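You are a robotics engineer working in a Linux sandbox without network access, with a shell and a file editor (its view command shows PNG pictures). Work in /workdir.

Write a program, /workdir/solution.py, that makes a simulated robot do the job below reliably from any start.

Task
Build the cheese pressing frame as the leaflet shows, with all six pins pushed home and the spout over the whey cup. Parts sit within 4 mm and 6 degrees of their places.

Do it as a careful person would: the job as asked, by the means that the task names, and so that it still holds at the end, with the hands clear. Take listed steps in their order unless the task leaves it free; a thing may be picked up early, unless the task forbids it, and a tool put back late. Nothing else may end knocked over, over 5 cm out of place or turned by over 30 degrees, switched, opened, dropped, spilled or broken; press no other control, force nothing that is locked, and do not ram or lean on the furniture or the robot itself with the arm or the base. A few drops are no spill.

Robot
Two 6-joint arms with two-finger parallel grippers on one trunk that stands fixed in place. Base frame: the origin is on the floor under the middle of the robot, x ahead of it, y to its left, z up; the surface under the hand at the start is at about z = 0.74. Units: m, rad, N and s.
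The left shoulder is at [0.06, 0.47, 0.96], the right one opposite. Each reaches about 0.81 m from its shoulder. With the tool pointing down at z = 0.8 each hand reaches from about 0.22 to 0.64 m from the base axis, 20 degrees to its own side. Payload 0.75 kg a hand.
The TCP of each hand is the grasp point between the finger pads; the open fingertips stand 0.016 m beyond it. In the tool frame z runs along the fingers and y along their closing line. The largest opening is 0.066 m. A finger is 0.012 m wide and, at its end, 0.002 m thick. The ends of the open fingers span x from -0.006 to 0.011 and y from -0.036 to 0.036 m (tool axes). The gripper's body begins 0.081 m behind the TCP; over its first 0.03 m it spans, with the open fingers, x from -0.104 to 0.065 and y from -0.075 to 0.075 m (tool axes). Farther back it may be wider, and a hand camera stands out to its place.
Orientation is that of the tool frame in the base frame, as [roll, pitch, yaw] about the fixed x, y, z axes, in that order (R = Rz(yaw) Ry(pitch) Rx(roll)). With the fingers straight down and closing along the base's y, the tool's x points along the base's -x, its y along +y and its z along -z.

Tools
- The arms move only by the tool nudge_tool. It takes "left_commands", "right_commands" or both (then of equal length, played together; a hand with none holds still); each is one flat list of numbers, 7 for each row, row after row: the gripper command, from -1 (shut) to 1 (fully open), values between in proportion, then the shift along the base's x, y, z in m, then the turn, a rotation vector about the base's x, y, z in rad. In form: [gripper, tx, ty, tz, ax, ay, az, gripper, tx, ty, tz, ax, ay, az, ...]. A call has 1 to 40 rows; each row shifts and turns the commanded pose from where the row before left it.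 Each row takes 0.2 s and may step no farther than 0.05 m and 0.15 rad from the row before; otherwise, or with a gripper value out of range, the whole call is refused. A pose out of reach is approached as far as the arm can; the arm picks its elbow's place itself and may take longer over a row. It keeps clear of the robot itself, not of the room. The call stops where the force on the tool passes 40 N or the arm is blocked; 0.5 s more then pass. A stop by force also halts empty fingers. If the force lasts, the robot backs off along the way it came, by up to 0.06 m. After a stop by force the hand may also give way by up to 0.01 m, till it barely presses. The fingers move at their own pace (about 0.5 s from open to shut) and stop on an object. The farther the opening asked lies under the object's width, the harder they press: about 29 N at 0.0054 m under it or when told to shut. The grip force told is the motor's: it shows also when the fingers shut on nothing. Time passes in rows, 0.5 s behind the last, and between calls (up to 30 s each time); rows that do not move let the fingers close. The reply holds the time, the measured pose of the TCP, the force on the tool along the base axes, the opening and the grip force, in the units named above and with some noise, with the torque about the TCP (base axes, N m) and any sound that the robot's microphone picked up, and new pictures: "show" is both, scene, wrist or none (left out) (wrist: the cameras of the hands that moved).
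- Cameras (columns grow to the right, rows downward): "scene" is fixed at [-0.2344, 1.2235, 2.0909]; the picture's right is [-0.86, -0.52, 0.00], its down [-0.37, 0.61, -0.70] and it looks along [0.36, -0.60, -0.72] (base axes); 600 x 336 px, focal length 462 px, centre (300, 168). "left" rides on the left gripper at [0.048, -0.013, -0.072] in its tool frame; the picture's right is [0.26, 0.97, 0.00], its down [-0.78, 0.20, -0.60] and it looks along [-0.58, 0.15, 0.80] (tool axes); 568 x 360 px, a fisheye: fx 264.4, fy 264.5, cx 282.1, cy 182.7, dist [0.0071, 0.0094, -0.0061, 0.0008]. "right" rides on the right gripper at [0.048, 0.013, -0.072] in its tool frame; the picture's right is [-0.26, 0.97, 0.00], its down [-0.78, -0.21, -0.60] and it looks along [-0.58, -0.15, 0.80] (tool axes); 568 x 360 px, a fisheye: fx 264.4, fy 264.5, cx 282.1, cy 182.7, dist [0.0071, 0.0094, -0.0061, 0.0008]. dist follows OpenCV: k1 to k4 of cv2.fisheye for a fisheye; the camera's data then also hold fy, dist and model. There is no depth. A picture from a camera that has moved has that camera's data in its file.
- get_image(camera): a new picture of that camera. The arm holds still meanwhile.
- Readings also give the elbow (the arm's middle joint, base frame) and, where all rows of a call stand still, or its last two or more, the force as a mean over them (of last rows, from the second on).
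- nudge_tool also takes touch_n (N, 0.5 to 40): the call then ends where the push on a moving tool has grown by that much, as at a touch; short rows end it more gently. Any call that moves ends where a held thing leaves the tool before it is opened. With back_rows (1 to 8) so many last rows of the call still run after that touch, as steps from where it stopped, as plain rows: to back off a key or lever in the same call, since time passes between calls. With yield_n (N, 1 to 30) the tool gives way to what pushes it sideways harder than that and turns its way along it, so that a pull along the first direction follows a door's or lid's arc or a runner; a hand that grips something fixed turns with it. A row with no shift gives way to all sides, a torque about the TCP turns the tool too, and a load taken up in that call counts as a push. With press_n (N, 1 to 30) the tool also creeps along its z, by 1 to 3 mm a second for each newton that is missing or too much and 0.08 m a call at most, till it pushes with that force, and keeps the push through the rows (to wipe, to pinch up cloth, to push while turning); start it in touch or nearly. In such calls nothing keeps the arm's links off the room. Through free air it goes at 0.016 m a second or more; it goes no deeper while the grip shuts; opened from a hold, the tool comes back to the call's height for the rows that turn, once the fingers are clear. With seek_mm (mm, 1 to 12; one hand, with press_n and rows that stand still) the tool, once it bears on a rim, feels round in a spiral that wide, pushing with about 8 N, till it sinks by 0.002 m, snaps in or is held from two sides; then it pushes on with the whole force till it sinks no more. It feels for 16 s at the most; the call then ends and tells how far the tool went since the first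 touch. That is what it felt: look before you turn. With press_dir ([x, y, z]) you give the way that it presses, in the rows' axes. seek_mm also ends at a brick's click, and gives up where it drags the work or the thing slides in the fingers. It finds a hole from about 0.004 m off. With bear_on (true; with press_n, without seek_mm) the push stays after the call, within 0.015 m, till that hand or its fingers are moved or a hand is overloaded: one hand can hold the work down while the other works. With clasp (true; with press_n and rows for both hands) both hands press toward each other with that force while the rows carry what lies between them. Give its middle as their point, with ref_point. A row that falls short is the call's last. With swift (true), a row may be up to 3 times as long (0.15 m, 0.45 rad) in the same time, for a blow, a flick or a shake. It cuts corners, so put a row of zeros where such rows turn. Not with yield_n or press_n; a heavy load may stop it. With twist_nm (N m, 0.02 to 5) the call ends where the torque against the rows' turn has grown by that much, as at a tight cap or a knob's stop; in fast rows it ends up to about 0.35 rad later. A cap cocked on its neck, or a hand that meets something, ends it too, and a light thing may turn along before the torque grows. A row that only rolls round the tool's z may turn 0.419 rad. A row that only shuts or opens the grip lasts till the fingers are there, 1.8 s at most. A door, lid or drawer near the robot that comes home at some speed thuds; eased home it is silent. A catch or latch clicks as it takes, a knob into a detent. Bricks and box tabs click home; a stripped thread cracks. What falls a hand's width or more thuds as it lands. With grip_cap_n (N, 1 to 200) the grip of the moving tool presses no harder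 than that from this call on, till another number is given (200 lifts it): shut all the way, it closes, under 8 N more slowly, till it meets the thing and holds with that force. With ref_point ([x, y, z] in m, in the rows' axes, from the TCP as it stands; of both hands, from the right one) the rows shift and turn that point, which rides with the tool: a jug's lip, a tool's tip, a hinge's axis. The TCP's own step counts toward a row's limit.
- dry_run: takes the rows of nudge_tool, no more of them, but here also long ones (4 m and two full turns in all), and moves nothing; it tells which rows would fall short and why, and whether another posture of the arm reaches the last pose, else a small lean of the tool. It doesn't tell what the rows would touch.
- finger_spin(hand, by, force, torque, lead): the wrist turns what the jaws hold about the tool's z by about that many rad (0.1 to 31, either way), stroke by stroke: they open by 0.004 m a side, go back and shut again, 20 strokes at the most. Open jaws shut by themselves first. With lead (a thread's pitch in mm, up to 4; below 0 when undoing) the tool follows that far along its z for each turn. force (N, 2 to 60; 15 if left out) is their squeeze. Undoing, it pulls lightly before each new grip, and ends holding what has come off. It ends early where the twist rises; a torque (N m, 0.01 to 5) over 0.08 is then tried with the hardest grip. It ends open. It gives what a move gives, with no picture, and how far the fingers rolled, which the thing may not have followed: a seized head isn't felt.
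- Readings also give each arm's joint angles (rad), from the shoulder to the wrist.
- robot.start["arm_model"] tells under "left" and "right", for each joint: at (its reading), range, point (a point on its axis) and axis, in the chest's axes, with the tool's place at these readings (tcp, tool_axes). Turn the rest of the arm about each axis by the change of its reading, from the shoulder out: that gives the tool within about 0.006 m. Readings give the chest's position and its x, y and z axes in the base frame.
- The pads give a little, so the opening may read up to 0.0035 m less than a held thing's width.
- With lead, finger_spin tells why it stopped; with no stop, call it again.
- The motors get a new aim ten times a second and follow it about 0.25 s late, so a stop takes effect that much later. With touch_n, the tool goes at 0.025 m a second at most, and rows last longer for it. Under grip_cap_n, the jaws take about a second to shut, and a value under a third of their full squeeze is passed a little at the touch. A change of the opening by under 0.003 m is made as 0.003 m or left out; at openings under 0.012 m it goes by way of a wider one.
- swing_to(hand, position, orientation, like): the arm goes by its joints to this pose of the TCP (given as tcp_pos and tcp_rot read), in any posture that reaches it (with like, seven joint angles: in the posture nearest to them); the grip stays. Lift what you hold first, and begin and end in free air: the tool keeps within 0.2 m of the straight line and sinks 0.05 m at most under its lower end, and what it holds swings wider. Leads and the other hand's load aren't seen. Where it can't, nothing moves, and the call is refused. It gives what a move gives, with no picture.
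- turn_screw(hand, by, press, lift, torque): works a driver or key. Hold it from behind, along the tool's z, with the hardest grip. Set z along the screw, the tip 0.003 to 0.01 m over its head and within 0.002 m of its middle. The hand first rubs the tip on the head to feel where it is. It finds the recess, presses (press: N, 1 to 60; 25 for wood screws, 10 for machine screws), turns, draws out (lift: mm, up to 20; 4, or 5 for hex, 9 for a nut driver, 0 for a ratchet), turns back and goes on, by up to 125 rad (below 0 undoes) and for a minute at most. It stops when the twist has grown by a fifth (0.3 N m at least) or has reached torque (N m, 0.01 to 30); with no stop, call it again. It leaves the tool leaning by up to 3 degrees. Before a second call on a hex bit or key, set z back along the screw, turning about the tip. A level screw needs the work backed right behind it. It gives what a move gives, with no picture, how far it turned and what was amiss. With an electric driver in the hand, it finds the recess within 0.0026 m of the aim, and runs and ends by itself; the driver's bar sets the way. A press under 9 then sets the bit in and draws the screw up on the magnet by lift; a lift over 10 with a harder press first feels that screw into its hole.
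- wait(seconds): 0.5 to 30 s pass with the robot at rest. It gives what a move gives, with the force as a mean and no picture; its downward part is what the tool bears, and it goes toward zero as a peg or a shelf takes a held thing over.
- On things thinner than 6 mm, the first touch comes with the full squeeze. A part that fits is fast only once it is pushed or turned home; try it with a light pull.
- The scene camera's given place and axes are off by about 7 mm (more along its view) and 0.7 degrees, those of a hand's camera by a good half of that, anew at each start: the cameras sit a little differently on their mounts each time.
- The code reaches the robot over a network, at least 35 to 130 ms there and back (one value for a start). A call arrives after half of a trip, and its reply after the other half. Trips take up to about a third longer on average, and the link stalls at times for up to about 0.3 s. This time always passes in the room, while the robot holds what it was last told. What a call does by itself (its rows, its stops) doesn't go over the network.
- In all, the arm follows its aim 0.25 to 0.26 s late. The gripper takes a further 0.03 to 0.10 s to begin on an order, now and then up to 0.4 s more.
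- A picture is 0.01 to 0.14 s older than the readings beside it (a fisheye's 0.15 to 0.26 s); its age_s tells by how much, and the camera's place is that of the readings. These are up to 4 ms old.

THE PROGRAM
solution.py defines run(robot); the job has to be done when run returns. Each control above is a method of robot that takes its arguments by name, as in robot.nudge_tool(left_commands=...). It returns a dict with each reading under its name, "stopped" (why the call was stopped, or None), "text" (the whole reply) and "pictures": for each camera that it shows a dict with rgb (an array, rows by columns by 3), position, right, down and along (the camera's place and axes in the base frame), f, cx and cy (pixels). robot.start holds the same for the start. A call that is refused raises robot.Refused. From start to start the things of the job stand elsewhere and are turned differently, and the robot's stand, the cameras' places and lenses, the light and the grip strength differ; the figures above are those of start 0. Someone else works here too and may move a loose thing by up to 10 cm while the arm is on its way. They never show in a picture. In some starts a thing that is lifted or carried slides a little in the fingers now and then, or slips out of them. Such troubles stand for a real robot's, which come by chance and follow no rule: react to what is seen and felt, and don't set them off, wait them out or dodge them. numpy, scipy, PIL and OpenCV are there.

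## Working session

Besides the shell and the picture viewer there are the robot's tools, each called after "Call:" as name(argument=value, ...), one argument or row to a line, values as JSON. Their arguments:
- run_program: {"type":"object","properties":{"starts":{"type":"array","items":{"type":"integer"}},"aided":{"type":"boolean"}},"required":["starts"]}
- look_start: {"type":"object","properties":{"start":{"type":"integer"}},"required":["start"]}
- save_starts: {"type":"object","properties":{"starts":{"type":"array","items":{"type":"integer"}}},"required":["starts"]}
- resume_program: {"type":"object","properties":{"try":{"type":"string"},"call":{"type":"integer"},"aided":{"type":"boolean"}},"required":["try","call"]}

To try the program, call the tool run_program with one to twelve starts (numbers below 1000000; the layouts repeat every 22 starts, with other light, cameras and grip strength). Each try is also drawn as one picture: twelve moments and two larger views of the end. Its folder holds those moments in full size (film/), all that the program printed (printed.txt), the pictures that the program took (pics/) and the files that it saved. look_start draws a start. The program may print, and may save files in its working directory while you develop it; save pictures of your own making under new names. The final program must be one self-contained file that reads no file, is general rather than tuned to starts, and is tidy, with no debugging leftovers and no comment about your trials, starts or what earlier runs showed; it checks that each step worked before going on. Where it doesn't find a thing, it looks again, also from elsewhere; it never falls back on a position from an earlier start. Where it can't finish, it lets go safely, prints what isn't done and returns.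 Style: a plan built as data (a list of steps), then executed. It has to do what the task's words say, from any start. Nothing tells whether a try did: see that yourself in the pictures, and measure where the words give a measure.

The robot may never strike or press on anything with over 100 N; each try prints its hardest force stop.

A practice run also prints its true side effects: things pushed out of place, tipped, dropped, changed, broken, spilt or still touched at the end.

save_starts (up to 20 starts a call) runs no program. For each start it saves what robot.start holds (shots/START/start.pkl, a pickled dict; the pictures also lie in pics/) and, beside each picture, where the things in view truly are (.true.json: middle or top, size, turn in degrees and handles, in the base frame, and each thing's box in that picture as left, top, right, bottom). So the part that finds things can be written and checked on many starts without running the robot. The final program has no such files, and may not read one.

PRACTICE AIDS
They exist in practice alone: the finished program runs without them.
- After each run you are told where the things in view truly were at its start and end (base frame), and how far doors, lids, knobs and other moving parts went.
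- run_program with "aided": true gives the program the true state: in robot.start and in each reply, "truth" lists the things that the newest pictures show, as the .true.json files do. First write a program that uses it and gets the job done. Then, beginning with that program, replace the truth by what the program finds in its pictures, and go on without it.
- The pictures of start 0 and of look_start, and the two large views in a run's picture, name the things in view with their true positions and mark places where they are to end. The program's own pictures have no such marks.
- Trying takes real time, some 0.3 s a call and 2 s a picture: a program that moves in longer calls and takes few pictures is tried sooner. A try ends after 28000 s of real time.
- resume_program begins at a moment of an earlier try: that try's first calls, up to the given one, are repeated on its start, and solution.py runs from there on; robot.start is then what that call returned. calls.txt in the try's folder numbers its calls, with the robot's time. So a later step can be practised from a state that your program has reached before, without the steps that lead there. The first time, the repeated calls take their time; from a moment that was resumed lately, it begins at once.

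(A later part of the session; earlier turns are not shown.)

```bash
cd /workdir && cat src/e_parts.py src/f_arm.py src/g_belief.py
```

```text
# ---------------------------------------------------------------- the parts, each in its frame as assembled

def holes(shape, half, z, radius=3.7, y=0.0):
    for sign in (1, -1):
        shape.circle((sign * half, y, z), EX, radius)


def fork(shape, half, z0, z1, hole):
    for sign in (1, -1):
        shape.box((half - 6.05) / 2, half, z0, z1, x=sign * (half + 6.05) / 2)
    holes(shape, half, hole)


def base_shape():
    shape = Shape(3)
    shape.box(64.3, 119.3, 0, 18.4)
    for y in (85, -85):
        shape.prism((16.5, 16.5, 18.4, 0, y), (16.5, 16.5, 54.8, 0, y))
        shape.square(13.3, 13.3, 54.8, y=y)
        holes(shape, 16.5, 40, y=y)
        for sign in (1, -1):
            shape.solid(1.6, 16.5, 18, 54.8, sign * 14.9, y)
            shape.solid(16.5, 1.6, 18, 54.8, 0, y + sign * 14.9)
            shape.circle((sign * 50, y / 85 * 105, 19.5), EZ, 7.8)
            shape.disc(18, 24, 5, x=sign * 50, y=y / 85 * 105, ends=(False, False), sides=False)
    shape.disc(18.4, 24, 54.1, 51.3, sides=False)
    shape.box(31.5, 30, 0, 1, x=-95.8)
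    shape.disc(1, 6.5, 24.3, 22.4, x=-96.7, sides=False)
    return shape


def post_shape(tall):
    shape = Shape()
    for x, y, _ in shape.square(12.3, 12.3, 0.2):
        shape.line((x, y, 0), (x * 1.05, y * 1.05, 12))
        shape.line((x * 1.05, y * 1.05, 12), (x * 1.05, y * 1.05, 114.8))
    shape.square(12.9, 12.9, 114.8)
    shape.solid(12.3, 12.3, 0, 12)
    shape.solid(12.9, 12.9, 12, 114.8)
    holes(shape, 12.9, 22)
    holes(shape, 10.6, 142.2)
    shape.box(10.6, 10.6, 114.8, 168.5 if tall else 151.6)
    if tall:
        fork(shape, 10.6, 168.5, 194.6, 180.6)
    else:
        shape.square(10.1, 10.1, 154.8)
        shape.solid(10.1, 10.1, 151, 154.8)
    return shape


def bar_shape():
    shape = Shape()
    shape.prism((18.9, 109.6, 0.2), (18.9, 109.6, 17.6))
    start = -109.6
    for y, half in ((-85, 11.5), (0, 10.45), (85, 11.5)):
        shape.prism((half, half, 0.2, 0, y), (half, half, 17.6, 0, y))
        for sign in (1, -1):
            shape.solid((18.9 - half) / 2, half + 1, 0.2, 17.6, sign * (18.9 + half) / 2, y)
        shape.solid(18.9, (y - half - start) / 2, 0.2, 17.6, y=(y - half + start) / 2)
        start = y + half
    shape.solid(18.9, (109.6 - start) / 2, 0.2, 17.6, y=(109.6 + start) / 2)
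    return shape


def plunger_shape():
    shape = Shape()
    shape.box(9.4, 9.4, 0.1, 93)
    fork(shape, 9.7, 93, 118.8, 104)
    return shape


def lever_shape():
    shape = Shape()
    shape.box(5.4, 117.4, 0, 20.6, y=-17.6)
    shape.disc(0, 20.6, 16, 5.4, y=-150.2)
    for y in (0, 85):
        holes(shape, 5.4, 10.8, y=y)
    return shape


def pin_shape():
    shape = Shape(1.5)
    shape.tube((-21.6, 0, 0), (0, 0, 0), 7.9)
    shape.tube((0, 0, 0), (32, 0, 0), 3.0, ends=(False, False))
    shape.outline((32, 0, 0), (40, 0, 0), 3.0, 1.1)
    shape.tube((32, 0, 0), (40, 0, 0), 1.1, ends=(False, True), sides=False)
    return shape


def dish_shape():
    shape = Shape(3)
    shape.disc(0, 19.4, 50, 46.4, ends=(False, True))
    shape.circle((0, 0, 0), EZ, 50)
    shape.disc(0, 4, 47, ends=(False, False), sides=False)
    shape.disc(4, 8.2, 41.2, 39.3, ends=(False, True), sides=False)
    for y in (7.7, -7.7):
        shape.line((-47, y, 28), (-86, y, 28))
        shape.line((-50, y, 20), (-86, y, 20))
        shape.line((-86, y, 20), (-86, y, 28))
        shape.solid(19.5, 0.8, 20, 28, -66.5, y * 0.9)
    shape.line((-86, -7.7, 21), (-86, 7.7, 21))
    shape.solid(19.5, 7.7, 20, 22, -66.5)
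    return shape


def round_shape(spacing, *discs):
    """Stacked discs (bottom, top, radius, bore); a negative bore marks a filling, of which only the top shows."""
    shape = Shape(spacing)
    for z0, z1, radius, bore in discs:
        shape.disc(z0, z1, radius, max(bore, 0), ends=(bore >= 0, True), sides=bore >= 0)
    return shape


def rack_shape():
    shape = Shape(3)
    shape.box(34.9, 150.4, 0, 6)
    shape.disc(6, 29.5, 11, 6, y=-131.2, ends=(False, True))
    for y in 134.2 - 43.3 * np.arange(6):
        for x, half_y, top in ((22.2, 7, 27), (-7, 7, 27), (-26, 3, 16)):
            shape.solid(2.5, half_y, 6, top, x, y)
    return shape


def leaflet_shape():
    shape = Shape(6)
    corners = [(0, 210, 3), (0, -210, 3), (148, -210, 260), (148, 210, 260)]
    for k in range(4):
        shape.line(corners[k - 1], corners[k])
    shape.hull([(x + 1, y, z) for x, y, z in corners] + [(185, 210, 0), (185, -210, 0)])
    return shape


def neighbour_shape():
    shape = Shape(20)
    shape.box(200, 150, 0, 280, x=200, y=-150)
    return shape


SHAPES = {
    "neighbour": neighbour_shape(), "leaflet": leaflet_shape(), "base": base_shape(), "pin rest": rack_shape(),
    "tall post": post_shape(True), "short post": post_shape(False), "guide bar": bar_shape(),
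    "plunger": plunger_shape(), "lever": lever_shape(), "pin": pin_shape(), "dish": dish_shape(),
    "cup": round_shape(2, (0, 31.2, 21.7, 18.3), (0, 3, 18.3, -1)),
    "mould": round_shape(3, (0, 59.9, 38.1, 34.3), (0, 41.9, 34.3, -1)),
    "follower": round_shape(2, (0, 7.2, 33.4, 0), (7.2, 30, 15.7, 0)),
    "peg": round_shape(1.5, (0, 15.2, 5.1, 0), (15.2, 19, 14.8, 0), (19, 80.5, 5.2, 0)),
    "large weight": round_shape(2, (0, 16, 27, 6.2)), "middling weight": round_shape(2, (0, 16, 22, 6.2)),
    "small weight": round_shape(2, (0, 16, 17, 6.2)),
}
FIXED = ("base", "pin rest")


# ---------------------------------------------------------------- the arms

class Chain:
    """Kinematics of one arm."""

    LOW = np.array([-1.9, -1.2, 0.48, -2.9, 0.22, -2.93])
    HIGH = np.array([1.9, 1.19, 2.85, 2.9, 2.12, 2.93])
    EASE = np.array([0.3, 0.14, 0.45, 0.4, 0.45, 0.25])
    UPPER, FORE, HAND = np.array([0.0595, 0, 0.3]), 0.3, 0.1998
    CRANK = np.arctan2(UPPER[0], UPPER[2])

    def __init__(self, side, chest):
        self.sign = 1 if side == "right" else -1
        self.shoulder = np.array([0.06, -0.47 * self.sign, 0]) + chest

    def links(self, joints):
        """Tool poses, elbows and wrists for rows of joint angles."""
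        q = np.atleast_2d(joints)
        upper = rz(self.sign * q[:, 0]) @ ry(q[:, 1])
        fore = upper @ ry(q[:, 2])
        elbow = self.shoulder + upper @ self.UPPER
        wrist = elbow + fore[:, :, 2] * self.FORE
        poses = np.tile(np.eye(4), (len(q), 1, 1))
        poses[:, :3, :3] = fore @ rz(self.sign * q[:, 3]) @ ry(q[:, 4]) @ rz(self.sign * q[:, 5])
        poses[:, :3, 3] = wrist + poses[:, :3, 2] * self.HAND
        return poses, elbow, wrist

    def pose(self, joints):
        return self.links(joints)[0][0]

    def jacobian(self, joints):
        poses = self.links(joints + np.vstack([np.zeros(6), 1e-6 * np.eye(6)]))[0]
        return np.array([step_to(poses[0], pose) for pose in poses[1:]]).T / 1e-6

    def solve(self, poses):
        """Joint angles for tool poses, with the elbow up and the wrist bent forward. Out of reach, the arm is straight."""
        poses = np.reshape(poses, (-1, 4, 4))
        wrist = poses[:, :3, 3] - poses[:, :3, 2] * self.HAND - self.shoulder
        span, upper = np.linalg.norm(wrist, axis=1), np.linalg.norm(self.UPPER)
        bend = np.arccos(np.clip((span ** 2 - upper ** 2 - self.FORE ** 2) / (2 * upper * self.FORE), -1, 1))
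        swing = np.arctan2(wrist[:, 1], wrist[:, 0])
        lean = (np.arctan2(np.hypot(wrist[:, 0], wrist[:, 1]), wrist[:, 2])
                - np.arctan2(self.FORE * np.sin(bend), upper + self.FORE * np.cos(bend)))
        m = (rz(swing) @ ry(lean + bend)).transpose(0, 2, 1) @ poses[:, :3, :3]
        return np.column_stack([self.sign * swing, lean - self.CRANK, bend + self.CRANK,
                                self.sign * np.arctan2(m[:, 1, 2], m[:, 0, 2]), np.arccos(np.clip(m[:, 2, 2], -1, 1)),
                                self.sign * np.arctan2(m[:, 2, 1], -m[:, 2, 0])])

    def strain(self, joints, margin=0.0):
        """A cost that grows toward the joints' limits, a straight elbow and a straight wrist; infinite beyond them."""
        room = np.minimum(joints - self.LOW, self.HIGH - joints) + margin * self.EASE / self.EASE[1]
        return np.where((room > 0).all(-1), (np.clip(1 - room / self.EASE, 0, 1) ** 2).sum(-1), np.inf)

    def near(self, pose, joints):
        """The joint angles for a pose that is close to that of the given ones."""
        scale = np.array([1, 1, 1, 0.15, 0.15, 0.15])
        for _ in range(4):
            jacobian, miss = self.jacobian(joints) * scale[:, None], step_to(self.pose(joints), pose) * scale
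            joints = joints + np.linalg.solve(jacobian.T @ jacobian + 1e-4 * np.eye(6), jacobian.T @ miss)
        return joints


# ---------------------------------------------------------------- what is known

@dataclass(eq=False)
class Thing:
    """A part. Its pose is in the base frame, or in the tool's frame while a hand holds it."""
    kind: str
    pose: np.ndarray
    slot: slice
    holder: str = None
    grip: object = None
    fitted: bool = False
    lost: bool = False
    sightings: int = 0

    @property
    def shape(self):
        return SHAPES[self.kind]


class Limb:
    """An arm's readings and the estimated errors that lie between them and the true poses."""

    OFFSETS = np.diag(np.array([0.02, 0.012, 0.015, 0.035, 0.035, 0.06]) ** 2)
    DRIFT = spread(1.3 * MM, 0.3 * DEG)
    MOUNT = spread(3.5 * MM, 0.35 * DEG)

    def __init__(self, side, start, claim):
        self.side, self.chain = side, Chain(side, np.array(start["chest position"]))
        self.offsets, self.drift = np.zeros(6), np.zeros(6)
        self.slots = claim(self.OFFSETS), claim(self.DRIFT), claim(self.MOUNT)
        self.joints, self.gap = self.read(start)
        self.nominal = inverse(self.chain.pose(self.joints)) @ View(start["pictures"][side]).pose
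        self.mount = self.nominal.copy()
        self.table_tone = np.array([-0.31, 0.03, 5.1])
        self.anchors = 0        # the pictures that have tied this arm's camera to the base plate

    def read(self, reply):
        roll, pitch, yaw = reply[self.side + "_tcp_rot"]
        pose = frame(reply[self.side + "_tcp_pos"], rz(yaw) @ ry(pitch) @ rx(roll))
        return self.chain.near(pose, np.delete(reply[self.side + "_joint angles"], 2)), reply[self.side + "_finger_gap"]

    def tool(self):
        """Where the tool truly is."""
        return nudged(self.chain.pose(self.joints + self.offsets), self.drift)


class Table:
    """A map of where the bare table top has been seen, and the fixtures that follow from it."""

    CELL = 5 * MM

    def __init__(self):
        self.xs, self.ys = np.arange(0.08, 1.1, self.CELL), np.arange(-0.9, 0.9, self.CELL)
        self.grid = np.stack(np.meshgrid(self.xs, self.ys, [TABLE], indexing="ij"), -1)[:, :, 0]
        self.seen, self.bare = (np.zeros(self.grid.shape[:2], bool) for _ in range(2))
        self.fixtures, self.beyond = [Body(SHAPES["leaflet"], frame([0.58, 0, TABLE]))], []

    def place_fixtures(self, base):
        """The leaflet's stand is the gap in the table top behind the base."""
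        evidence = np.where(self.bare, 1, -0.6 * self.seen).astype(np.float32)
        stand = np.ones((26, 92), np.float32)
        stand[4:, 4:-4] = -1
        scores = cv2.filter2D(evidence, -1, stand, anchor=(46, 4), borderType=cv2.BORDER_CONSTANT)
        offset = self.grid - base
        scores[(np.abs(offset[..., 0] - 0.24) > 0.1) | (np.abs(offset[..., 1]) > 0.22)] = -np.inf
        corner = self.grid[np.unravel_index(np.argmax(scores), scores.shape)]
        self.fixtures = [Body(SHAPES["leaflet"], frame(corner))]

    def top(self):
        """The cells of the table top: the hull of the largest bare patch."""
        solid = cv2.morphologyEx(self.bare.astype(np.uint8), cv2.MORPH_OPEN, np.ones((7, 7), np.uint8))
        patch = max(cv2.findContours(solid, cv2.RETR_EXTERNAL, cv2.CHAIN_APPROX_SIMPLE)[0], key=cv2.contourArea)
        return cv2.fillConvexPoly(np.zeros_like(solid), cv2.convexHull(patch), 1)

    def mark_edge(self):
        """Beyond the right end of the table stands a neighbour's work."""
        ends = [self.ys[row.argmax()] for row in self.top()[(self.xs > 0.45) & (self.xs < 0.75)] if row.any()]
        self.beyond = [Body(SHAPES["neighbour"], frame([0.53, np.median(ends) - 0.02, TABLE]))]

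    def cells(self, points):
        index = np.rint((points[..., :2] - self.grid[0, 0, :2]) / self.CELL).astype(int)
        return np.clip(index[..., 0], 0, len(self.xs) - 1), np.clip(index[..., 1], 0, len(self.ys) - 1)


class Belief:
    """An extended Kalman filter over the errors of both arms and the poses of all things."""

    FLOOR = spread(0.15 * MM, 0.15 * DEG)

    def __init__(self, start):
        self.cov = np.zeros((0, 0))
        self.limbs = {side: Limb(side, start, self._claim) for side in SIDES}
        self.things, self.hints, self.table = [], [], Table()
        self.rng = np.random.default_rng(0)

    def _claim(self, cov):
        size = len(self.cov)
        self.cov = np.pad(self.cov, (0, 6))
        self.cov[size:, size:] = cov
        return slice(size, size + 6)

    def add(self, kind, pose, cov):
        """Enters a thing that has been found. It takes the place of the nearest lost one of its kind."""
        lost = [thing for thing in self.things if thing.kind == kind and thing.lost]
        if not lost:
            self.things.append(Thing(kind, pose, self._claim(cov)))
            return self.things[-1]
        thing = min(lost, key=lambda thing: np.linalg.norm(thing.pose[:3, 3] - pose[:3, 3]))
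        thing.lost = False
        self.restate(thing, pose, np.zeros((6, len(self.cov))), cov)
        return thing

    def of_kind(self, kind):
        return [thing for thing in self.things if thing.kind == kind and not thing.lost]

    def missing(self, kind):
        return KINDS[kind].count - len(self.of_kind(kind))

    def occupied(self, kind, pose, others=()):
        """Whether a thing at this pose would lie deep in a known one."""
        core = carry(pose, KINDS[kind].core)
        bodies = [Body(thing.shape, self.pose(thing)) for thing in self.things
                  if not thing.lost and not (thing.kind in FIXED and kind in ("pin", "peg"))]
        for body in bodies + self.table.fixtures + list(others):
            distances = body.shape.distance(carry(inverse(body.pose), core))
            if (distances < 0).mean() > 0.25 or distances.min() < -6 * MM:
                return True
        return False

    def pose(self, thing):
        return self.limbs[thing.holder].tool() @ thing.pose if thing.holder else thing.pose

    def camera(self, side):
        return self.limbs[side].tool() @ self.limbs[side].mount

    def hand_bodies(self, side):
        limb = self.limbs[side]
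        return [Body(finger_shape(limb.gap), limb.tool()), Body(PALM, limb.tool())]

    # Slopes tell how a pose (as a step in the base frame) depends on the whole state.

    def tool_slopes(self, side, point=None):
        limb = self.limbs[side]
        slopes = np.zeros((6, len(self.cov)))
        slopes[:, limb.slots[0]], slopes[:, limb.slots[1]] = limb.chain.jacobian(limb.joints + limb.offsets), np.eye(6)
        return slopes if point is None else leverage(limb.tool()[:3, 3], point) @ slopes

    def camera_slopes(self, side, point):
        limb, slopes = self.limbs[side], self.tool_slopes(side, point)
        slopes[:, limb.slots[2]] = leverage(self.camera(side)[:3, 3], point) @ both(limb.tool()[:3, :3])
        return slopes

    def slopes(self, thing, point=None):
        origin = self.pose(thing)[:3, 3]
        slopes = self.tool_slopes(thing.holder, origin) if thing.holder else np.zeros((6, len(self.cov)))
        slopes[:, thing.slot] = both(self.limbs[thing.holder].tool()[:3, :3]) if thing.holder else np.eye(6)
        return slopes if point is None else leverage(origin, point) @ slopes

    def doubt(self, slopes):
        return slopes @ self.cov @ slopes.T + spread(0.02 * MM, 0.02 * DEG)

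    def absorb(self, slopes, information, pull, floor=FLOOR):
        """Takes in a measurement of the step that the slopes describe, trusting it no better than the floor."""
        damping = np.linalg.inv(np.eye(6) + information @ floor)
        information, pull = damping @ information, damping @ pull
        link = self.cov @ slopes.T
        gain = link @ np.linalg.inv(np.eye(6) + information @ slopes @ link)
        change = gain @ pull
        self.cov = self.cov - gain @ information @ link.T
        self.cov = (self.cov + self.cov.T) / 2
        for limb in self.limbs.values():
            limb.offsets = limb.offsets + change[limb.slots[0]]
            limb.drift = limb.drift + change[limb.slots[1]]
            limb.mount = nudged(limb.mount, change[limb.slots[2]])
        for thing in self.things:
            thing.pose = nudged(thing.pose, change[thing.slot])

    def restate(self, thing, pose, slopes, cov):
        """Gives a thing a new pose that hangs on the state by the slopes, with some doubt of its own."""
        rows = slopes @ self.cov
        self.cov[thing.slot, :], self.cov[:, thing.slot] = rows, rows.T
        self.cov[thing.slot, thing.slot] = rows @ slopes.T + cov
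        thing.pose = pose

    def loosen(self, thing, cov):
        """Adds doubt, given in the base frame, to a thing's pose."""
        axes = both(self.limbs[thing.holder].tool()[:3, :3]) if thing.holder else np.eye(6)
        self.cov[thing.slot, thing.slot] += axes.T @ cov @ axes

    def attach(self, thing, side, grip):
        """The jaws have shut on a thing: they centre it and line it up with their pads."""
        tool = self.limbs[side].tool()
        slopes = both(tool[:3, :3].T) @ (self.slopes(thing) - self.tool_slopes(side, thing.pose[:3, 3]))
        pose, nominal = inverse(tool) @ thing.pose, inverse(grip.tool)
        back = leverage(grip.pad, pose[:3, 3])
        shaken = spread(np.array([0.5, 3, 0.5]) * MM, np.array([12 if grip.makeshift else 4, 1.2, 4]) * DEG)
        self.restate(thing, pose, slopes, back @ shaken @ back.T)
        thing.holder, thing.grip, thing.fitted = side, grip, False
        slopes = np.zeros((6, len(self.cov)))
        slopes[:, thing.slot] = np.linalg.inv(back)
        firm = (0 if grip.makeshift else 1) / (1.2 * DEG) ** 2
        information = np.diag([0, 1 / (0.5 * MM) ** 2, 0, firm, 0, firm])
        self.absorb(slopes, information, information @ slopes[:, thing.slot] @ step_to(pose, nominal))

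    def detach(self, thing, cov):
        pose, slopes = self.pose(thing), self.slopes(thing)
        thing.holder = None
        self.restate(thing, pose, slopes, cov)

    def lay_pins(self):
        """A pin's roll does not show, so it is taken to lie level; and no pin lies in the table."""
        for pin in self.of_kind("pin"):
            if not pin.holder and abs(pin.pose[2, 0]) < 0.9:
                beside = unit(np.cross(EZ, pin.pose[:3, 0]))
                pin.pose = frame(pin.pose[:3, 3], np.column_stack([pin.pose[:3, 0], beside, np.cross(pin.pose[:3, 0], beside)]))
                points = carry(pin.pose, pin.shape.skeleton)
                lowest = points[np.argmin(points[:, 2])]
                if lowest[2] < TABLE - 0.3 * MM:
                    information = np.diag([0, 0, 1 / (0.5 * MM) ** 2, 0, 0, 0])
                    self.absorb(self.slopes(pin, lowest), information, information[2] * (TABLE - lowest[2]))

    def held(self, side):
        return next((thing for thing in self.things if thing.holder == side), None)

    def move(self, side, joints, jolt=0.0):
        """New joint readings: the farther the arm has gone, the more of its drift is new."""
        limb = self.limbs[side]
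        keep = np.exp(-np.linalg.norm(joints - limb.joints) / 0.5 - jolt)
        limb.joints, limb.drift, slot = joints, limb.drift * keep, limb.slots[1]
        self.cov[slot, :] *= keep
        self.cov[:, slot] *= keep
        self.cov[slot, slot] += (1 - keep ** 2) * limb.DRIFT

    def read(self, reply):
        for side, limb in self.limbs.items():
            joints, limb.gap = limb.read(reply)
            self.move(side, joints)
```

```bash
cd /workdir && cat src/h_finder.py src/i_grips.py
```

```text
# ---------------------------------------------------------------- finding things

# Colours as warmth, greenness and lightness (logarithms; the table sets the white balance): means and spreads.
COLOURS = {
    "white": ((0.0, 0.01, 0.3), (0.14, 0.07, 0.45)), "brown": ((0.53, 0.025, -0.3), (0.24, 0.06, 0.55)),
    "pale": ((0.5, 0.1, 0.05), (0.24, 0.07, 0.3)), "cheese": ((0.4, 0.14, 0.15), (0.25, 0.1, 0.4)),
    "blue": ((-0.78, 0.0, -0.15), (0.22, 0.08, 0.35)), "yellow": ((0.88, 0.3, -0.4), (0.35, 0.14, 0.5)),
    "dark": ((-0.02, 0.01, -0.7), (0.14, 0.06, 0.35)), "red": ((0.87, -0.32, -0.25), (0.3, 0.14, 0.45)),
}
LYING = np.array([[0, 0, 1.0], [1, 0, 0], [0, 1, 0]])


def scattered(features, count):
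    """Indices of rows that lie far apart."""
    chosen, apart = [], np.full(len(features), np.inf)
    for _ in range(min(count, len(features))):
        chosen.append(int(np.argmax(apart)))
        apart = np.minimum(apart, np.linalg.norm(features - features[chosen[-1]], axis=1))
    return chosen


class Kind:
    """How a kind of thing looks, and how it lies on the table."""

    def __init__(self, name, colour, sweep, rotation=np.eye(3), count=1, coloured=lambda x, y, z: True):
        """The sweep is the range of turns on the table, in degrees, that a search has to try."""
        self.name, self.shape, self.colour, self.sweep, self.count = name, SHAPES[name], colour, sweep * DEG, count
        low, high = self.shape.skeleton.min(0), self.shape.skeleton.max(0)
        points = np.random.default_rng(0).uniform(low - 9 * MM, high + 9 * MM, (12000, 3))
        depth, painted = self.shape.distance(points), coloured(*points.T / MM)
        core, halo = points[painted & (depth < -1.2 * MM)], points[painted & (depth > 5 * MM) & (depth < 9 * MM)]
        self.core, self.halo = core[:40], halo[scattered(halo, 80)]
        turned = self.shape.skeleton @ rotation.T
        middle = (turned.min(0) + turned.max(0)) / 2
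        self.resting = frame([-middle[0], -middle[1], -turned[:, 2].min()], rotation)

    def at(self, x, y, yaw):
        return frame([x, y, TABLE], rz(yaw)) @ self.resting

    def stencil(self):
        """Some of the level edges that show from above when it lies: their points and headings."""
        eye = carry(inverse(self.resting), [0.01, 0.02, 3.0])
        points, tangents = self.shape.edges(eye)
        keep = ~self.shape.hides(eye, points + self.resting[2, :3] * 0.6 * MM)
        points, tangents = carry(self.resting, points), tangents @ self.resting[:3, :3].T
        keep &= (np.abs(tangents[:, 2]) < 0.4) & (points[:, 2] > 0.5 * MM) & (points[:, 2] < 0.07)
        points, headings = points[keep], np.arctan2(tangents[keep, 1], tangents[keep, 0])
        chosen = scattered(np.column_stack([points, 0.01 * np.cos(2 * headings), 0.01 * np.sin(2 * headings)]), 48)
        return points[chosen], headings[chosen]

    def yaws(self):
        reach = np.linalg.norm(self.stencil[0][:, :2], axis=1).max()
        count = max(1, int(self.sweep / min(0.006 / reach, 12 * DEG)))
        return (np.arange(count) / count - 0.5) * self.sweep

    def doubt(self, wide):
        """How far its pose may differ from a supposed one on the table. Pins and the peg may lie on other things."""
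        height, tilt = {"pin": (6 * MM, 10 * DEG), "peg": (3 * MM, 0.5 * DEG)}.get(self.name, (0.3 * MM, 0.3 * DEG))
        return spread([wide, wide, height], [tilt, tilt, wide / MM * DEG])


KINDS = {kind.name: kind for kind in (
    Kind("base", "brown", 120, coloured=lambda x, y, z: (z < 18) & (x > -64)),
    Kind("pin rest", "white", 180), Kind("guide bar", "brown", 180), Kind("lever", "brown", 360),
    Kind("tall post", "pale", 360, LYING), Kind("short post", "pale", 360, LYING), Kind("plunger", "white", 360, LYING),
    Kind("dish", "white", 360), Kind("mould", "cheese", 0, coloured=lambda x, y, z: (z > 34) & (np.hypot(x, y) < 18)),
    Kind("follower", "blue", 0), Kind("cup", "yellow", 0), Kind("peg", "yellow", 0), Kind("large weight", "dark", 0),
    Kind("middling weight", "dark", 0), Kind("small weight", "dark", 0),
    Kind("pin", "red", 360, count=6, coloured=lambda x, y, z: x < -2),
)}


class Overhead:
    """A view laid flat at a few levels, telling how near each cell is to an edge of each heading."""

    CELL, HEADINGS, BORDER = 3 * MM, 12, 56
    LEVELS = np.array([5, 11, 18, 27, 40, 58]) * MM

    def __init__(self, shot):
        self.shot, self.view = shot, shot.view
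        centre = self.view.pose[:2, 3] + 0.3 * self.view.pose[:2, 2]
        self.xs, self.ys = (np.arange(max(c - 0.38, low), min(c + 0.38, high), self.CELL)
                            for c, low, high in zip(centre, (0.1, -0.75), (0.95, 0.8)))
        self.grid = np.stack(np.meshgrid(self.xs, self.ys, [TABLE], indexing="ij"), -1)[:, :, 0]
        self.pixels = [self.view.project(self.grid + EZ * level) for level in self.LEVELS]
        self.nearness, self.likeness = functools.cache(self._nearness), functools.cache(self._likeness)

    def _nearness(self, level):
        view, pixels = self.view, self.pixels[level]
        along_x, along_y = np.gradient(pixels, axis=(0, 1))
        area = np.abs(along_x[..., 0] * along_y[..., 1] - along_x[..., 1] * along_y[..., 0])
        distances = view.lookup(view.chamfer().transpose(1, 2, 0), pixels)
        maps = []
        for angle in np.arange(self.HEADINGS) * np.pi / self.HEADINGS:
            tangent = np.cos(angle) * along_x + np.sin(angle) * along_y
            bins = np.rint(np.arctan2(tangent[..., :1], -tangent[..., 1:]) / np.pi * View.BINS).astype(int) % View.BINS
            width = np.maximum(0.8 * area / (np.linalg.norm(tangent, axis=-1) + 1e-9), 1.1)
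            maps.append(np.exp(-0.5 * (np.take_along_axis(distances, bins, 2)[..., 0] / width) ** 2))
        maps = np.array(maps, np.float32)
        return np.pad((maps - 0.5 * maps.mean(0)) * view.shows(pixels), ((0, 0), (self.BORDER,) * 2, (self.BORDER,) * 2))

    def _likeness(self, level, colour):
        pixels = self.pixels[level]
        return np.pad((self.shot.likeness(pixels, colour) * self.view.shows(pixels)).astype(np.float32), self.BORDER)

    def propose(self, kind, count):
        """The best few poses for a kind of thing lying on the table."""
        (points, headings), core = kind.stencil, carry(kind.resting, kind.core[:16])
        levels, core_levels = (np.abs(p[:, 2:] - self.LEVELS).argmin(1) for p in (points, core))
        rows, columns = self.grid.shape[:2]
        best, best_yaw = np.zeros((rows, columns), np.float32), np.zeros((rows, columns))
        for yaw in kind.yaws():
            cells, core_cells = (np.rint(p @ rz(yaw)[:2].T / self.CELL).astype(int) + self.BORDER for p in (points, core))
            bins = np.rint((headings + yaw) / np.pi * self.HEADINGS).astype(int) % self.HEADINGS
            edge = sum(self.nearness(level)[k, i:i + rows, j:j + columns] for level, k, (i, j) in zip(levels, bins, cells))
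            fill = sum(self.likeness(level, kind.colour)[i:i + rows, j:j + columns] for level, (i, j) in zip(core_levels, core_cells))
            score = edge / len(points) * np.minimum(fill / len(core) / 0.4, 1)
            best_yaw[score > best] = yaw
            np.maximum(best, score, out=best)
        for _ in range(count):
            i, j = np.unravel_index(np.argmax(best), best.shape)
            if best[i, j] < 0.18:
                return
            best[max(i - 3, 0):i + 4, max(j - 3, 0):j + 4] = 0
            yield kind.at(self.xs[i], self.ys[j], best_yaw[i, j])


@dataclass(eq=False)
class Candidate:
    """A thing that a picture seems to show."""
    kind: Kind
    start: np.ndarray
    found: Fit
    whole: float
    merit: float

    @property
    def pose(self):
        return nudged(self.start, self.found.step)


class Shot:
    """A picture of a hand's camera, taken at the pose that the belief holds, and what can be learned from it."""

    def __init__(self, belief, side, picture):
        self.belief, self.side, self.view = belief, side, View(picture)
        limb = belief.limbs[side]
        belief.move(side, limb.chain.near(self.view.pose @ inverse(limb.nominal), limb.joints))
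        self.open = self.view.free.copy()
        self._mask_fingers()
        red, green, blue = np.log(self.view.smooth + 10).transpose(2, 0, 1)
        self.tones = np.dstack([red - blue, green - (red + blue) / 2, (red + green + blue) / 3])
        table = (self.beyond > 0) & (red - blue < -0.12) & (np.abs(self.tones[..., 1]) < 0.12) & (blue > 4.5)
        self.clipped = self.view.smooth.max(2) > 247
        if table.sum() > 6000:
            limb.table_tone[2] = np.median(self.tones[table, 2])
        if (table & ~self.clipped).sum() > 6000:
            limb.table_tone[:2] = np.median(self.tones[table & ~self.clipped, :2], axis=0)
        self.tones -= (limb.table_tone - (-0.31, 0.03, 0)) * (0.6, 0.6, 1)

    def _mask_fingers(self):
        limb, view = self.belief.limbs[self.side], self.view
        view.pose = limb.mount
        grid = np.stack(np.meshgrid(np.arange(0.5, view.width, 2), np.arange(0.5, view.height, 2)), -1)
        eye = limb.mount[:3, 3]
        hidden = finger_shape(limb.gap).hides(eye, eye + 0.2 * view.rays(grid.reshape(-1, 2)), 0.6 * MM)
        hidden = cv2.resize(hidden.reshape(grid.shape[:2]).astype(np.uint8), (view.width, view.height))
        self.beyond = self.open & (1 - hidden)
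        self.refresh()

    def refresh(self, thing=None):
        """Brings the view up to the belief. Only a thing in this hand can lie in front of the fingers."""
        self.view.pose = self.belief.camera(self.side)
        self.view.free = self.open if thing is not None and thing.holder == self.side else self.beyond

    def screens(self, but=None):
        belief = self.belief
        bodies = [Body(thing.shape, belief.pose(thing)) for thing in belief.things if thing is not but and not thing.lost]
        if but is not None and but.holder == self.side:
            bodies.append(belief.hand_bodies(self.side)[0])
        return bodies + belief.hand_bodies(other_side(self.side)) + belief.table.fixtures

    def likeness(self, pixels, colour):
        """How well pixels match a colour. Overexposed ones may be paler."""
        (mean, wide), tones = np.array(COLOURS[colour]), self.view.lookup(self.tones, pixels)
        plain, pale = ((((tones - mean * fade) / wide) ** 2).sum(-1) for fade in (1, np.array([0.5, 0.7, 1])))
        return np.exp(-0.5 * np.where(self.view.lookup(self.clipped, pixels), np.minimum(plain, pale), plain))

    def well_placed(self, thing_pose, shape):
        """Whether the camera is near enough to a thing, and high enough over it, to judge what it is."""
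        ray = self.view.pose[:3, 3] - carry(thing_pose, shape.ball[0])
        return np.linalg.norm(ray) < 0.46 and unit(ray)[2] > 0.72

    def _in_sight(self, points, screens, margin=0.0):
        seen, eye = self.view.shows(self.view.project(points)), self.view.pose[:3, 3]
        for screen in screens:
            into = inverse(screen.pose)
            seen &= ~screen.shape.hides(carry(into, eye), carry(into, points), margin)
        return seen

    def colouring(self, kind, pose, screens):
        """How much of the thing is in sight, how well that has its colour, and how much the colour spills over."""
        body = Body(kind.shape, pose)
        screens = in_the_way(self.view, body, screens)
        core, halo = carry(pose, kind.core), carry(pose, kind.halo)
        seen = self._in_sight(core, screens)
        fill = self.likeness(self.view.project(core[seen]), kind.colour).mean() if seen.any() else 0.0
        whole = min(seen.mean(), self.view.shows(self.view.project(carry(pose, kind.shape.skeleton))).mean())
        beside = self._in_sight(2 * halo - self.view.pose[:3, 3], screens + [body], 3 * MM)
        spill = np.sort(self.likeness(self.view.project(halo[beside]), kind.colour))[-3:].mean() if beside.any() else 0.0
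        return whole, fill, spill

    def map_table(self):
        """Notes where the picture shows the bare table."""
        table = self.belief.table
        self.refresh()
        pixels = self.view.project(table.grid)
        warmth, greenness, lightness = self.view.lookup(self.tones, pixels).transpose(2, 0, 1)
        near = self.view.shows(pixels) & (np.linalg.norm(table.grid - self.view.pose[:3, 3], axis=2) < 0.6)
        table.seen |= near
        table.bare |= near & (warmth < -0.13) & (np.abs(greenness - 0.02) < 0.08) & (lightness > -0.4)
        for base in self.belief.of_kind("base"):
            table.place_fixtures(base.pose[:3, 3])

    def calibrate(self):
        """Finds the camera's place on the hand from the edges of the fingers."""
        belief, limb = self.belief, self.belief.limbs[self.side]
        self.view.free = self.open
        slopes = belief.tool_slopes(self.side) - belief.camera_slopes(self.side, limb.tool()[:3, 3])
        found = fit(self.view, belief.hand_bodies(self.side)[0], belief.doubt(slopes), [], belief.rng)
        if found and found.agreement > 0.6:
            belief.absorb(slopes, found.information, found.pull, spread(0.3 * MM, 0.4 * DEG))
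        self._mask_fingers()

    def learn(self, thing, found):
        belief, origin = self.belief, self.belief.pose(thing)[:3, 3]
        floor = 0.05 * MM + 0.0012 * np.linalg.norm(origin - self.view.pose[:3, 3])
        belief.absorb(belief.slopes(thing) - belief.camera_slopes(self.side, origin), found.information, found.pull,
                      spread(floor, floor / thing.shape.ball[1]))
        thing.sightings += 1

    def track(self, thing):
        """Fits a known thing and learns from it. True if it shows, False if it should but does not, else None."""
        belief, pose, kind = self.belief, self.belief.pose(thing), KINDS[thing.kind]
        self.refresh(thing)
        prior = belief.doubt(belief.slopes(thing) - belief.camera_slopes(self.side, pose[:3, 3]))
        screens, whole = self.screens(thing), 0
        for slack in (0, kind.doubt(4 * MM))[:1 if thing.holder or thing.fitted or thing.kind == "base" else 2]:
            found = fit(self.view, Body(thing.shape, pose), prior + slack, screens, belief.rng)
            if found is None or found.extent < 12:
                return None
            whole, fill, _ = self.colouring(kind, nudged(pose, found.step), screens)
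            surprise = found.step @ np.linalg.solve(prior + slack, found.step)
            if found.agreement > 0.58 and found.weakest > 0.3 and surprise < 40 and (fill > 0.12 or whole < 0.3):
                belief.loosen(thing, np.zeros((6, 6)) + slack)
                self.learn(thing, found)
                return True
            if whole < 0.8:
                return None
        return False

    def track_all(self):
        """Fits all things, the large and sure ones first, and returns what track() says of each."""
        things = [thing for thing in self.belief.things if not thing.lost]
        things.sort(key=lambda thing: (thing.kind != "base", -thing.shape.ball[1]))
        return {thing: self.track(thing) for thing in things}

    def candidates(self, overhead, kind):
        belief, screens = self.belief, self.screens()
        for pose in overhead.propose(kind, 2 * kind.count + 1):
            if belief.occupied(kind.name, pose):
                continue
            camera = belief.doubt(belief.camera_slopes(self.side, pose[:3, 3]))
            found = fit(self.view, Body(kind.shape, pose), camera + kind.doubt(30 * MM), screens, belief.rng,
                        camera + kind.doubt(2.5 * MM))
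            if found and found.extent > 14:
                whole, fill, spill = self.colouring(kind, nudged(pose, found.step), screens)
                merit = found.agreement - 1.5 * max(0.62 - found.weakest, 0) - max(0.45 - fill, 0) - 0.25 * max(spill - 0.4, 0) * (kind.name not in FIXED)
                yield Candidate(kind, pose, found, whole, merit)

    def discover(self, names, merit=0.66, whole=0.96):
        """Looks for missing things of these kinds and adds those that show clearly."""
        belief = self.belief
        self.refresh()
        names = [name for name in names if belief.missing(name)]
        overhead = Overhead(self) if names else None
        found = [one for name in names for one in self.candidates(overhead, KINDS[name])]
        claimed = []
        for one in sorted(found, key=lambda one: -(one.merit - 0.5) * one.found.extent):
            name = one.kind.name
            if one.merit < merit - 0.08 or not belief.missing(name) or belief.occupied(name, one.pose, claimed):
                continue
            plain = one.whole >= whole and self.well_placed(one.pose, one.kind.shape)
            if one.merit > merit and (one.whole > 0.6 if name in FIXED else plain):
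                thing = belief.add(name, one.start, one.kind.doubt(30 * MM))
                self.learn(thing, one.found)
            else:
                claimed.append(Body(one.kind.shape, one.pose))
                belief.hints.append(one)
        self.refresh()


# ---------------------------------------------------------------- grips

@dataclass(eq=False)
class Grip:
    """A way to hold a part. A makeshift one is only good for setting the part down elsewhere."""
    tool: np.ndarray        # the tool's pose in the part's frame
    pad: np.ndarray         # where the pads touch, in the tool's frame
    width: float
    cost: float
    makeshift: bool = False


def grips_at(point, closing, down, width, below, tilts, cost=0.0, skew=0, makeshift=False):
    """Grips on a point (mm) with the fingertips reaching so far below it, for tilts about the closing line.

    The tilts are given with their costs; a positive one leans the fingers toward closing x down.
    Each comes twice: with the camera on the leading side and on the trailing side.
    """
    closing, down = np.array(closing, float), np.array(down, float)
    skewing = turn(np.cross(closing, down) * skew * DEG)
    for (tilt, extra), sign in itertools.product(tilts.items(), (1, -1)):
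        z = skewing @ turn(closing * tilt * DEG) @ down
        y = skewing @ closing * sign
        sunk = below - (width / 2 + 8) * abs(np.sin(skew * DEG))
        pad = np.array([3.2, 0, 16 - (sunk - 5 * abs(np.sin(tilt * DEG))) / np.cos(tilt * DEG)]) * MM
        rotation = np.column_stack([np.cross(y, z), y, z])
        yield Grip(frame(np.array(point) * MM - rotation @ pad, rotation), pad, width * MM, cost + extra,
                   makeshift or skew != 0)


def either_way(tilts):
    return {sign * tilt: cost for tilt, cost in tilts.items() for sign in (1, -1)}


LEANS = {0: 0.0, 12: 0.0, 22: 0.05, 30: 0.15, 37: 0.35, 43: 0.7, 50: 1.3}


def stick_grips(heights, width):
    """For the posts and the plunger, which lie on their side and are fitted upright."""
    below, tilts = width / 2 - 2.5, either_way({0: 0.5, 12: 0.3, 22: 0.05, 30: 0.0, 37: 0.2, 43: 0.6})
    for height, cost in heights.items():
        yield from grips_at((0, 0, height), EX, EY, width, below, tilts, cost)
    for skew in (-22, -14, 14, 22):
        yield from grips_at((0, 0, min(heights)), EX, EY, width, below, either_way({0: 0, 20: 0}), abs(skew) / 15, skew)


def beam_grips(places, width, height):
    below = height / 2 - 2.2
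    for y, cost in places.items():
        yield from grips_at((0, y, height / 2), EX, -EZ, width, below, either_way(LEANS), cost)
        for skew in (-24, -16, -9, 9, 16, 24):
            yield from grips_at((0, y, height / 2), EX, -EZ, width, below, either_way({0: 0, 22: 0}), cost + abs(skew) / 10, skew)


def wall_grips(angles, radius, z, below, skews=()):
    for angle in angles * DEG:
        outward = np.array([np.cos(angle), np.sin(angle), 0])
        yield from grips_at(radius * outward + z * EZ, outward, -EZ, 3.7, below, either_way(LEANS))
        for skew in skews:
            yield from grips_at(radius * outward + z * EZ, outward, -EZ, 3.7, below + 3, either_way({43: 0.7, 50: 1.0, 57: 1.4}),
                                abs(skew) / 12, skew)


def round_grips(z, width, below):
    return grips_at((0, 0, z), EX, -EZ, width, below, LEANS)


def pin_grips():
    tilts = either_way({0: 0.5, 12: 0.4, 22: 0.15, 30: 0.0, 37: 0.2})
    yield from grips_at((-13, 0, 0), EY, -EZ, 15.8, 5.8, tilts)
    yield from grips_at((-13, 0, 0), EY, -EZ, 15.8, 3.8, tilts, 0.6)
    for tilt, cost in either_way({0: 0.4, 15: 0.5, 30: 0.8}).items():
        yield from grips_at((-10.8, 0, 5.8), EX, -EZ, 21.6, 2 + 4 * abs(np.sin(tilt * DEG)), {tilt: cost}, makeshift=True)
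        for x in (8, 18):
            yield from grips_at((x, 0, 0), EY, -EZ, 6, 3, {tilt: cost}, x / 20, makeshift=True)


def spins(axis, count):
    return np.array([frame(rotation=rotation) for rotation in turns(axis, np.arange(count) * 2 * np.pi / count)])


# For each part its grips, and the turns that leave it the same.
GRIPS = {kind: (list(grips), symmetries) for kind, (grips, symmetries) in {
    "tall post": (stick_grips({85: 0.0, 102: 0.1}, 25.8), spins(2, 2)),
    "short post": (stick_grips({75: 0.0, 98: 0.2}, 25.8), spins(2, 2)),
    "plunger": (stick_grips({70: 0.3, 84: 0.0, 108: 0.2}, 19.0), spins(2, 2)),
    "guide bar": (beam_grips({0: 0.0, 22: 0.1, -22: 0.1, 45: 0.4, -45: 0.4}, 37.8, 17.6), spins(2, 2)),
    "lever": (beam_grips({-45: 0.1, -26: 0.0, 30: 0.4, 48: 0.6, -75: 0.4, -105: 0.9}, 10.8, 20.6), spins(2, 1)),
    "dish": (wall_grips(np.arange(-150, 151, 15), 48.2, 14.5, 5), spins(2, 1)),
    "mould": (wall_grips(np.zeros(1), 36.2, 52.5, 7.5, (-24, -12, 12, 24)), spins(2, 24)),
    "cup": (round_grips(20, 43.4, 10), spins(2, 24)),
    "follower": (round_grips(20, 31.4, 9.5), spins(2, 24)),
    "peg": (round_grips(48, 10.4, 12), spins(2, 24)),
    "large weight": (round_grips(8, 54, 5.7), spins(2, 24)),
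    "middling weight": (round_grips(8, 44, 5.7), spins(2, 24)),
    "small weight": (round_grips(8, 34, 5.7), spins(2, 24)),
    "pin": (pin_grips(), spins(0, 36)),
}.items()}
MAX_GAP = 66 * MM
```

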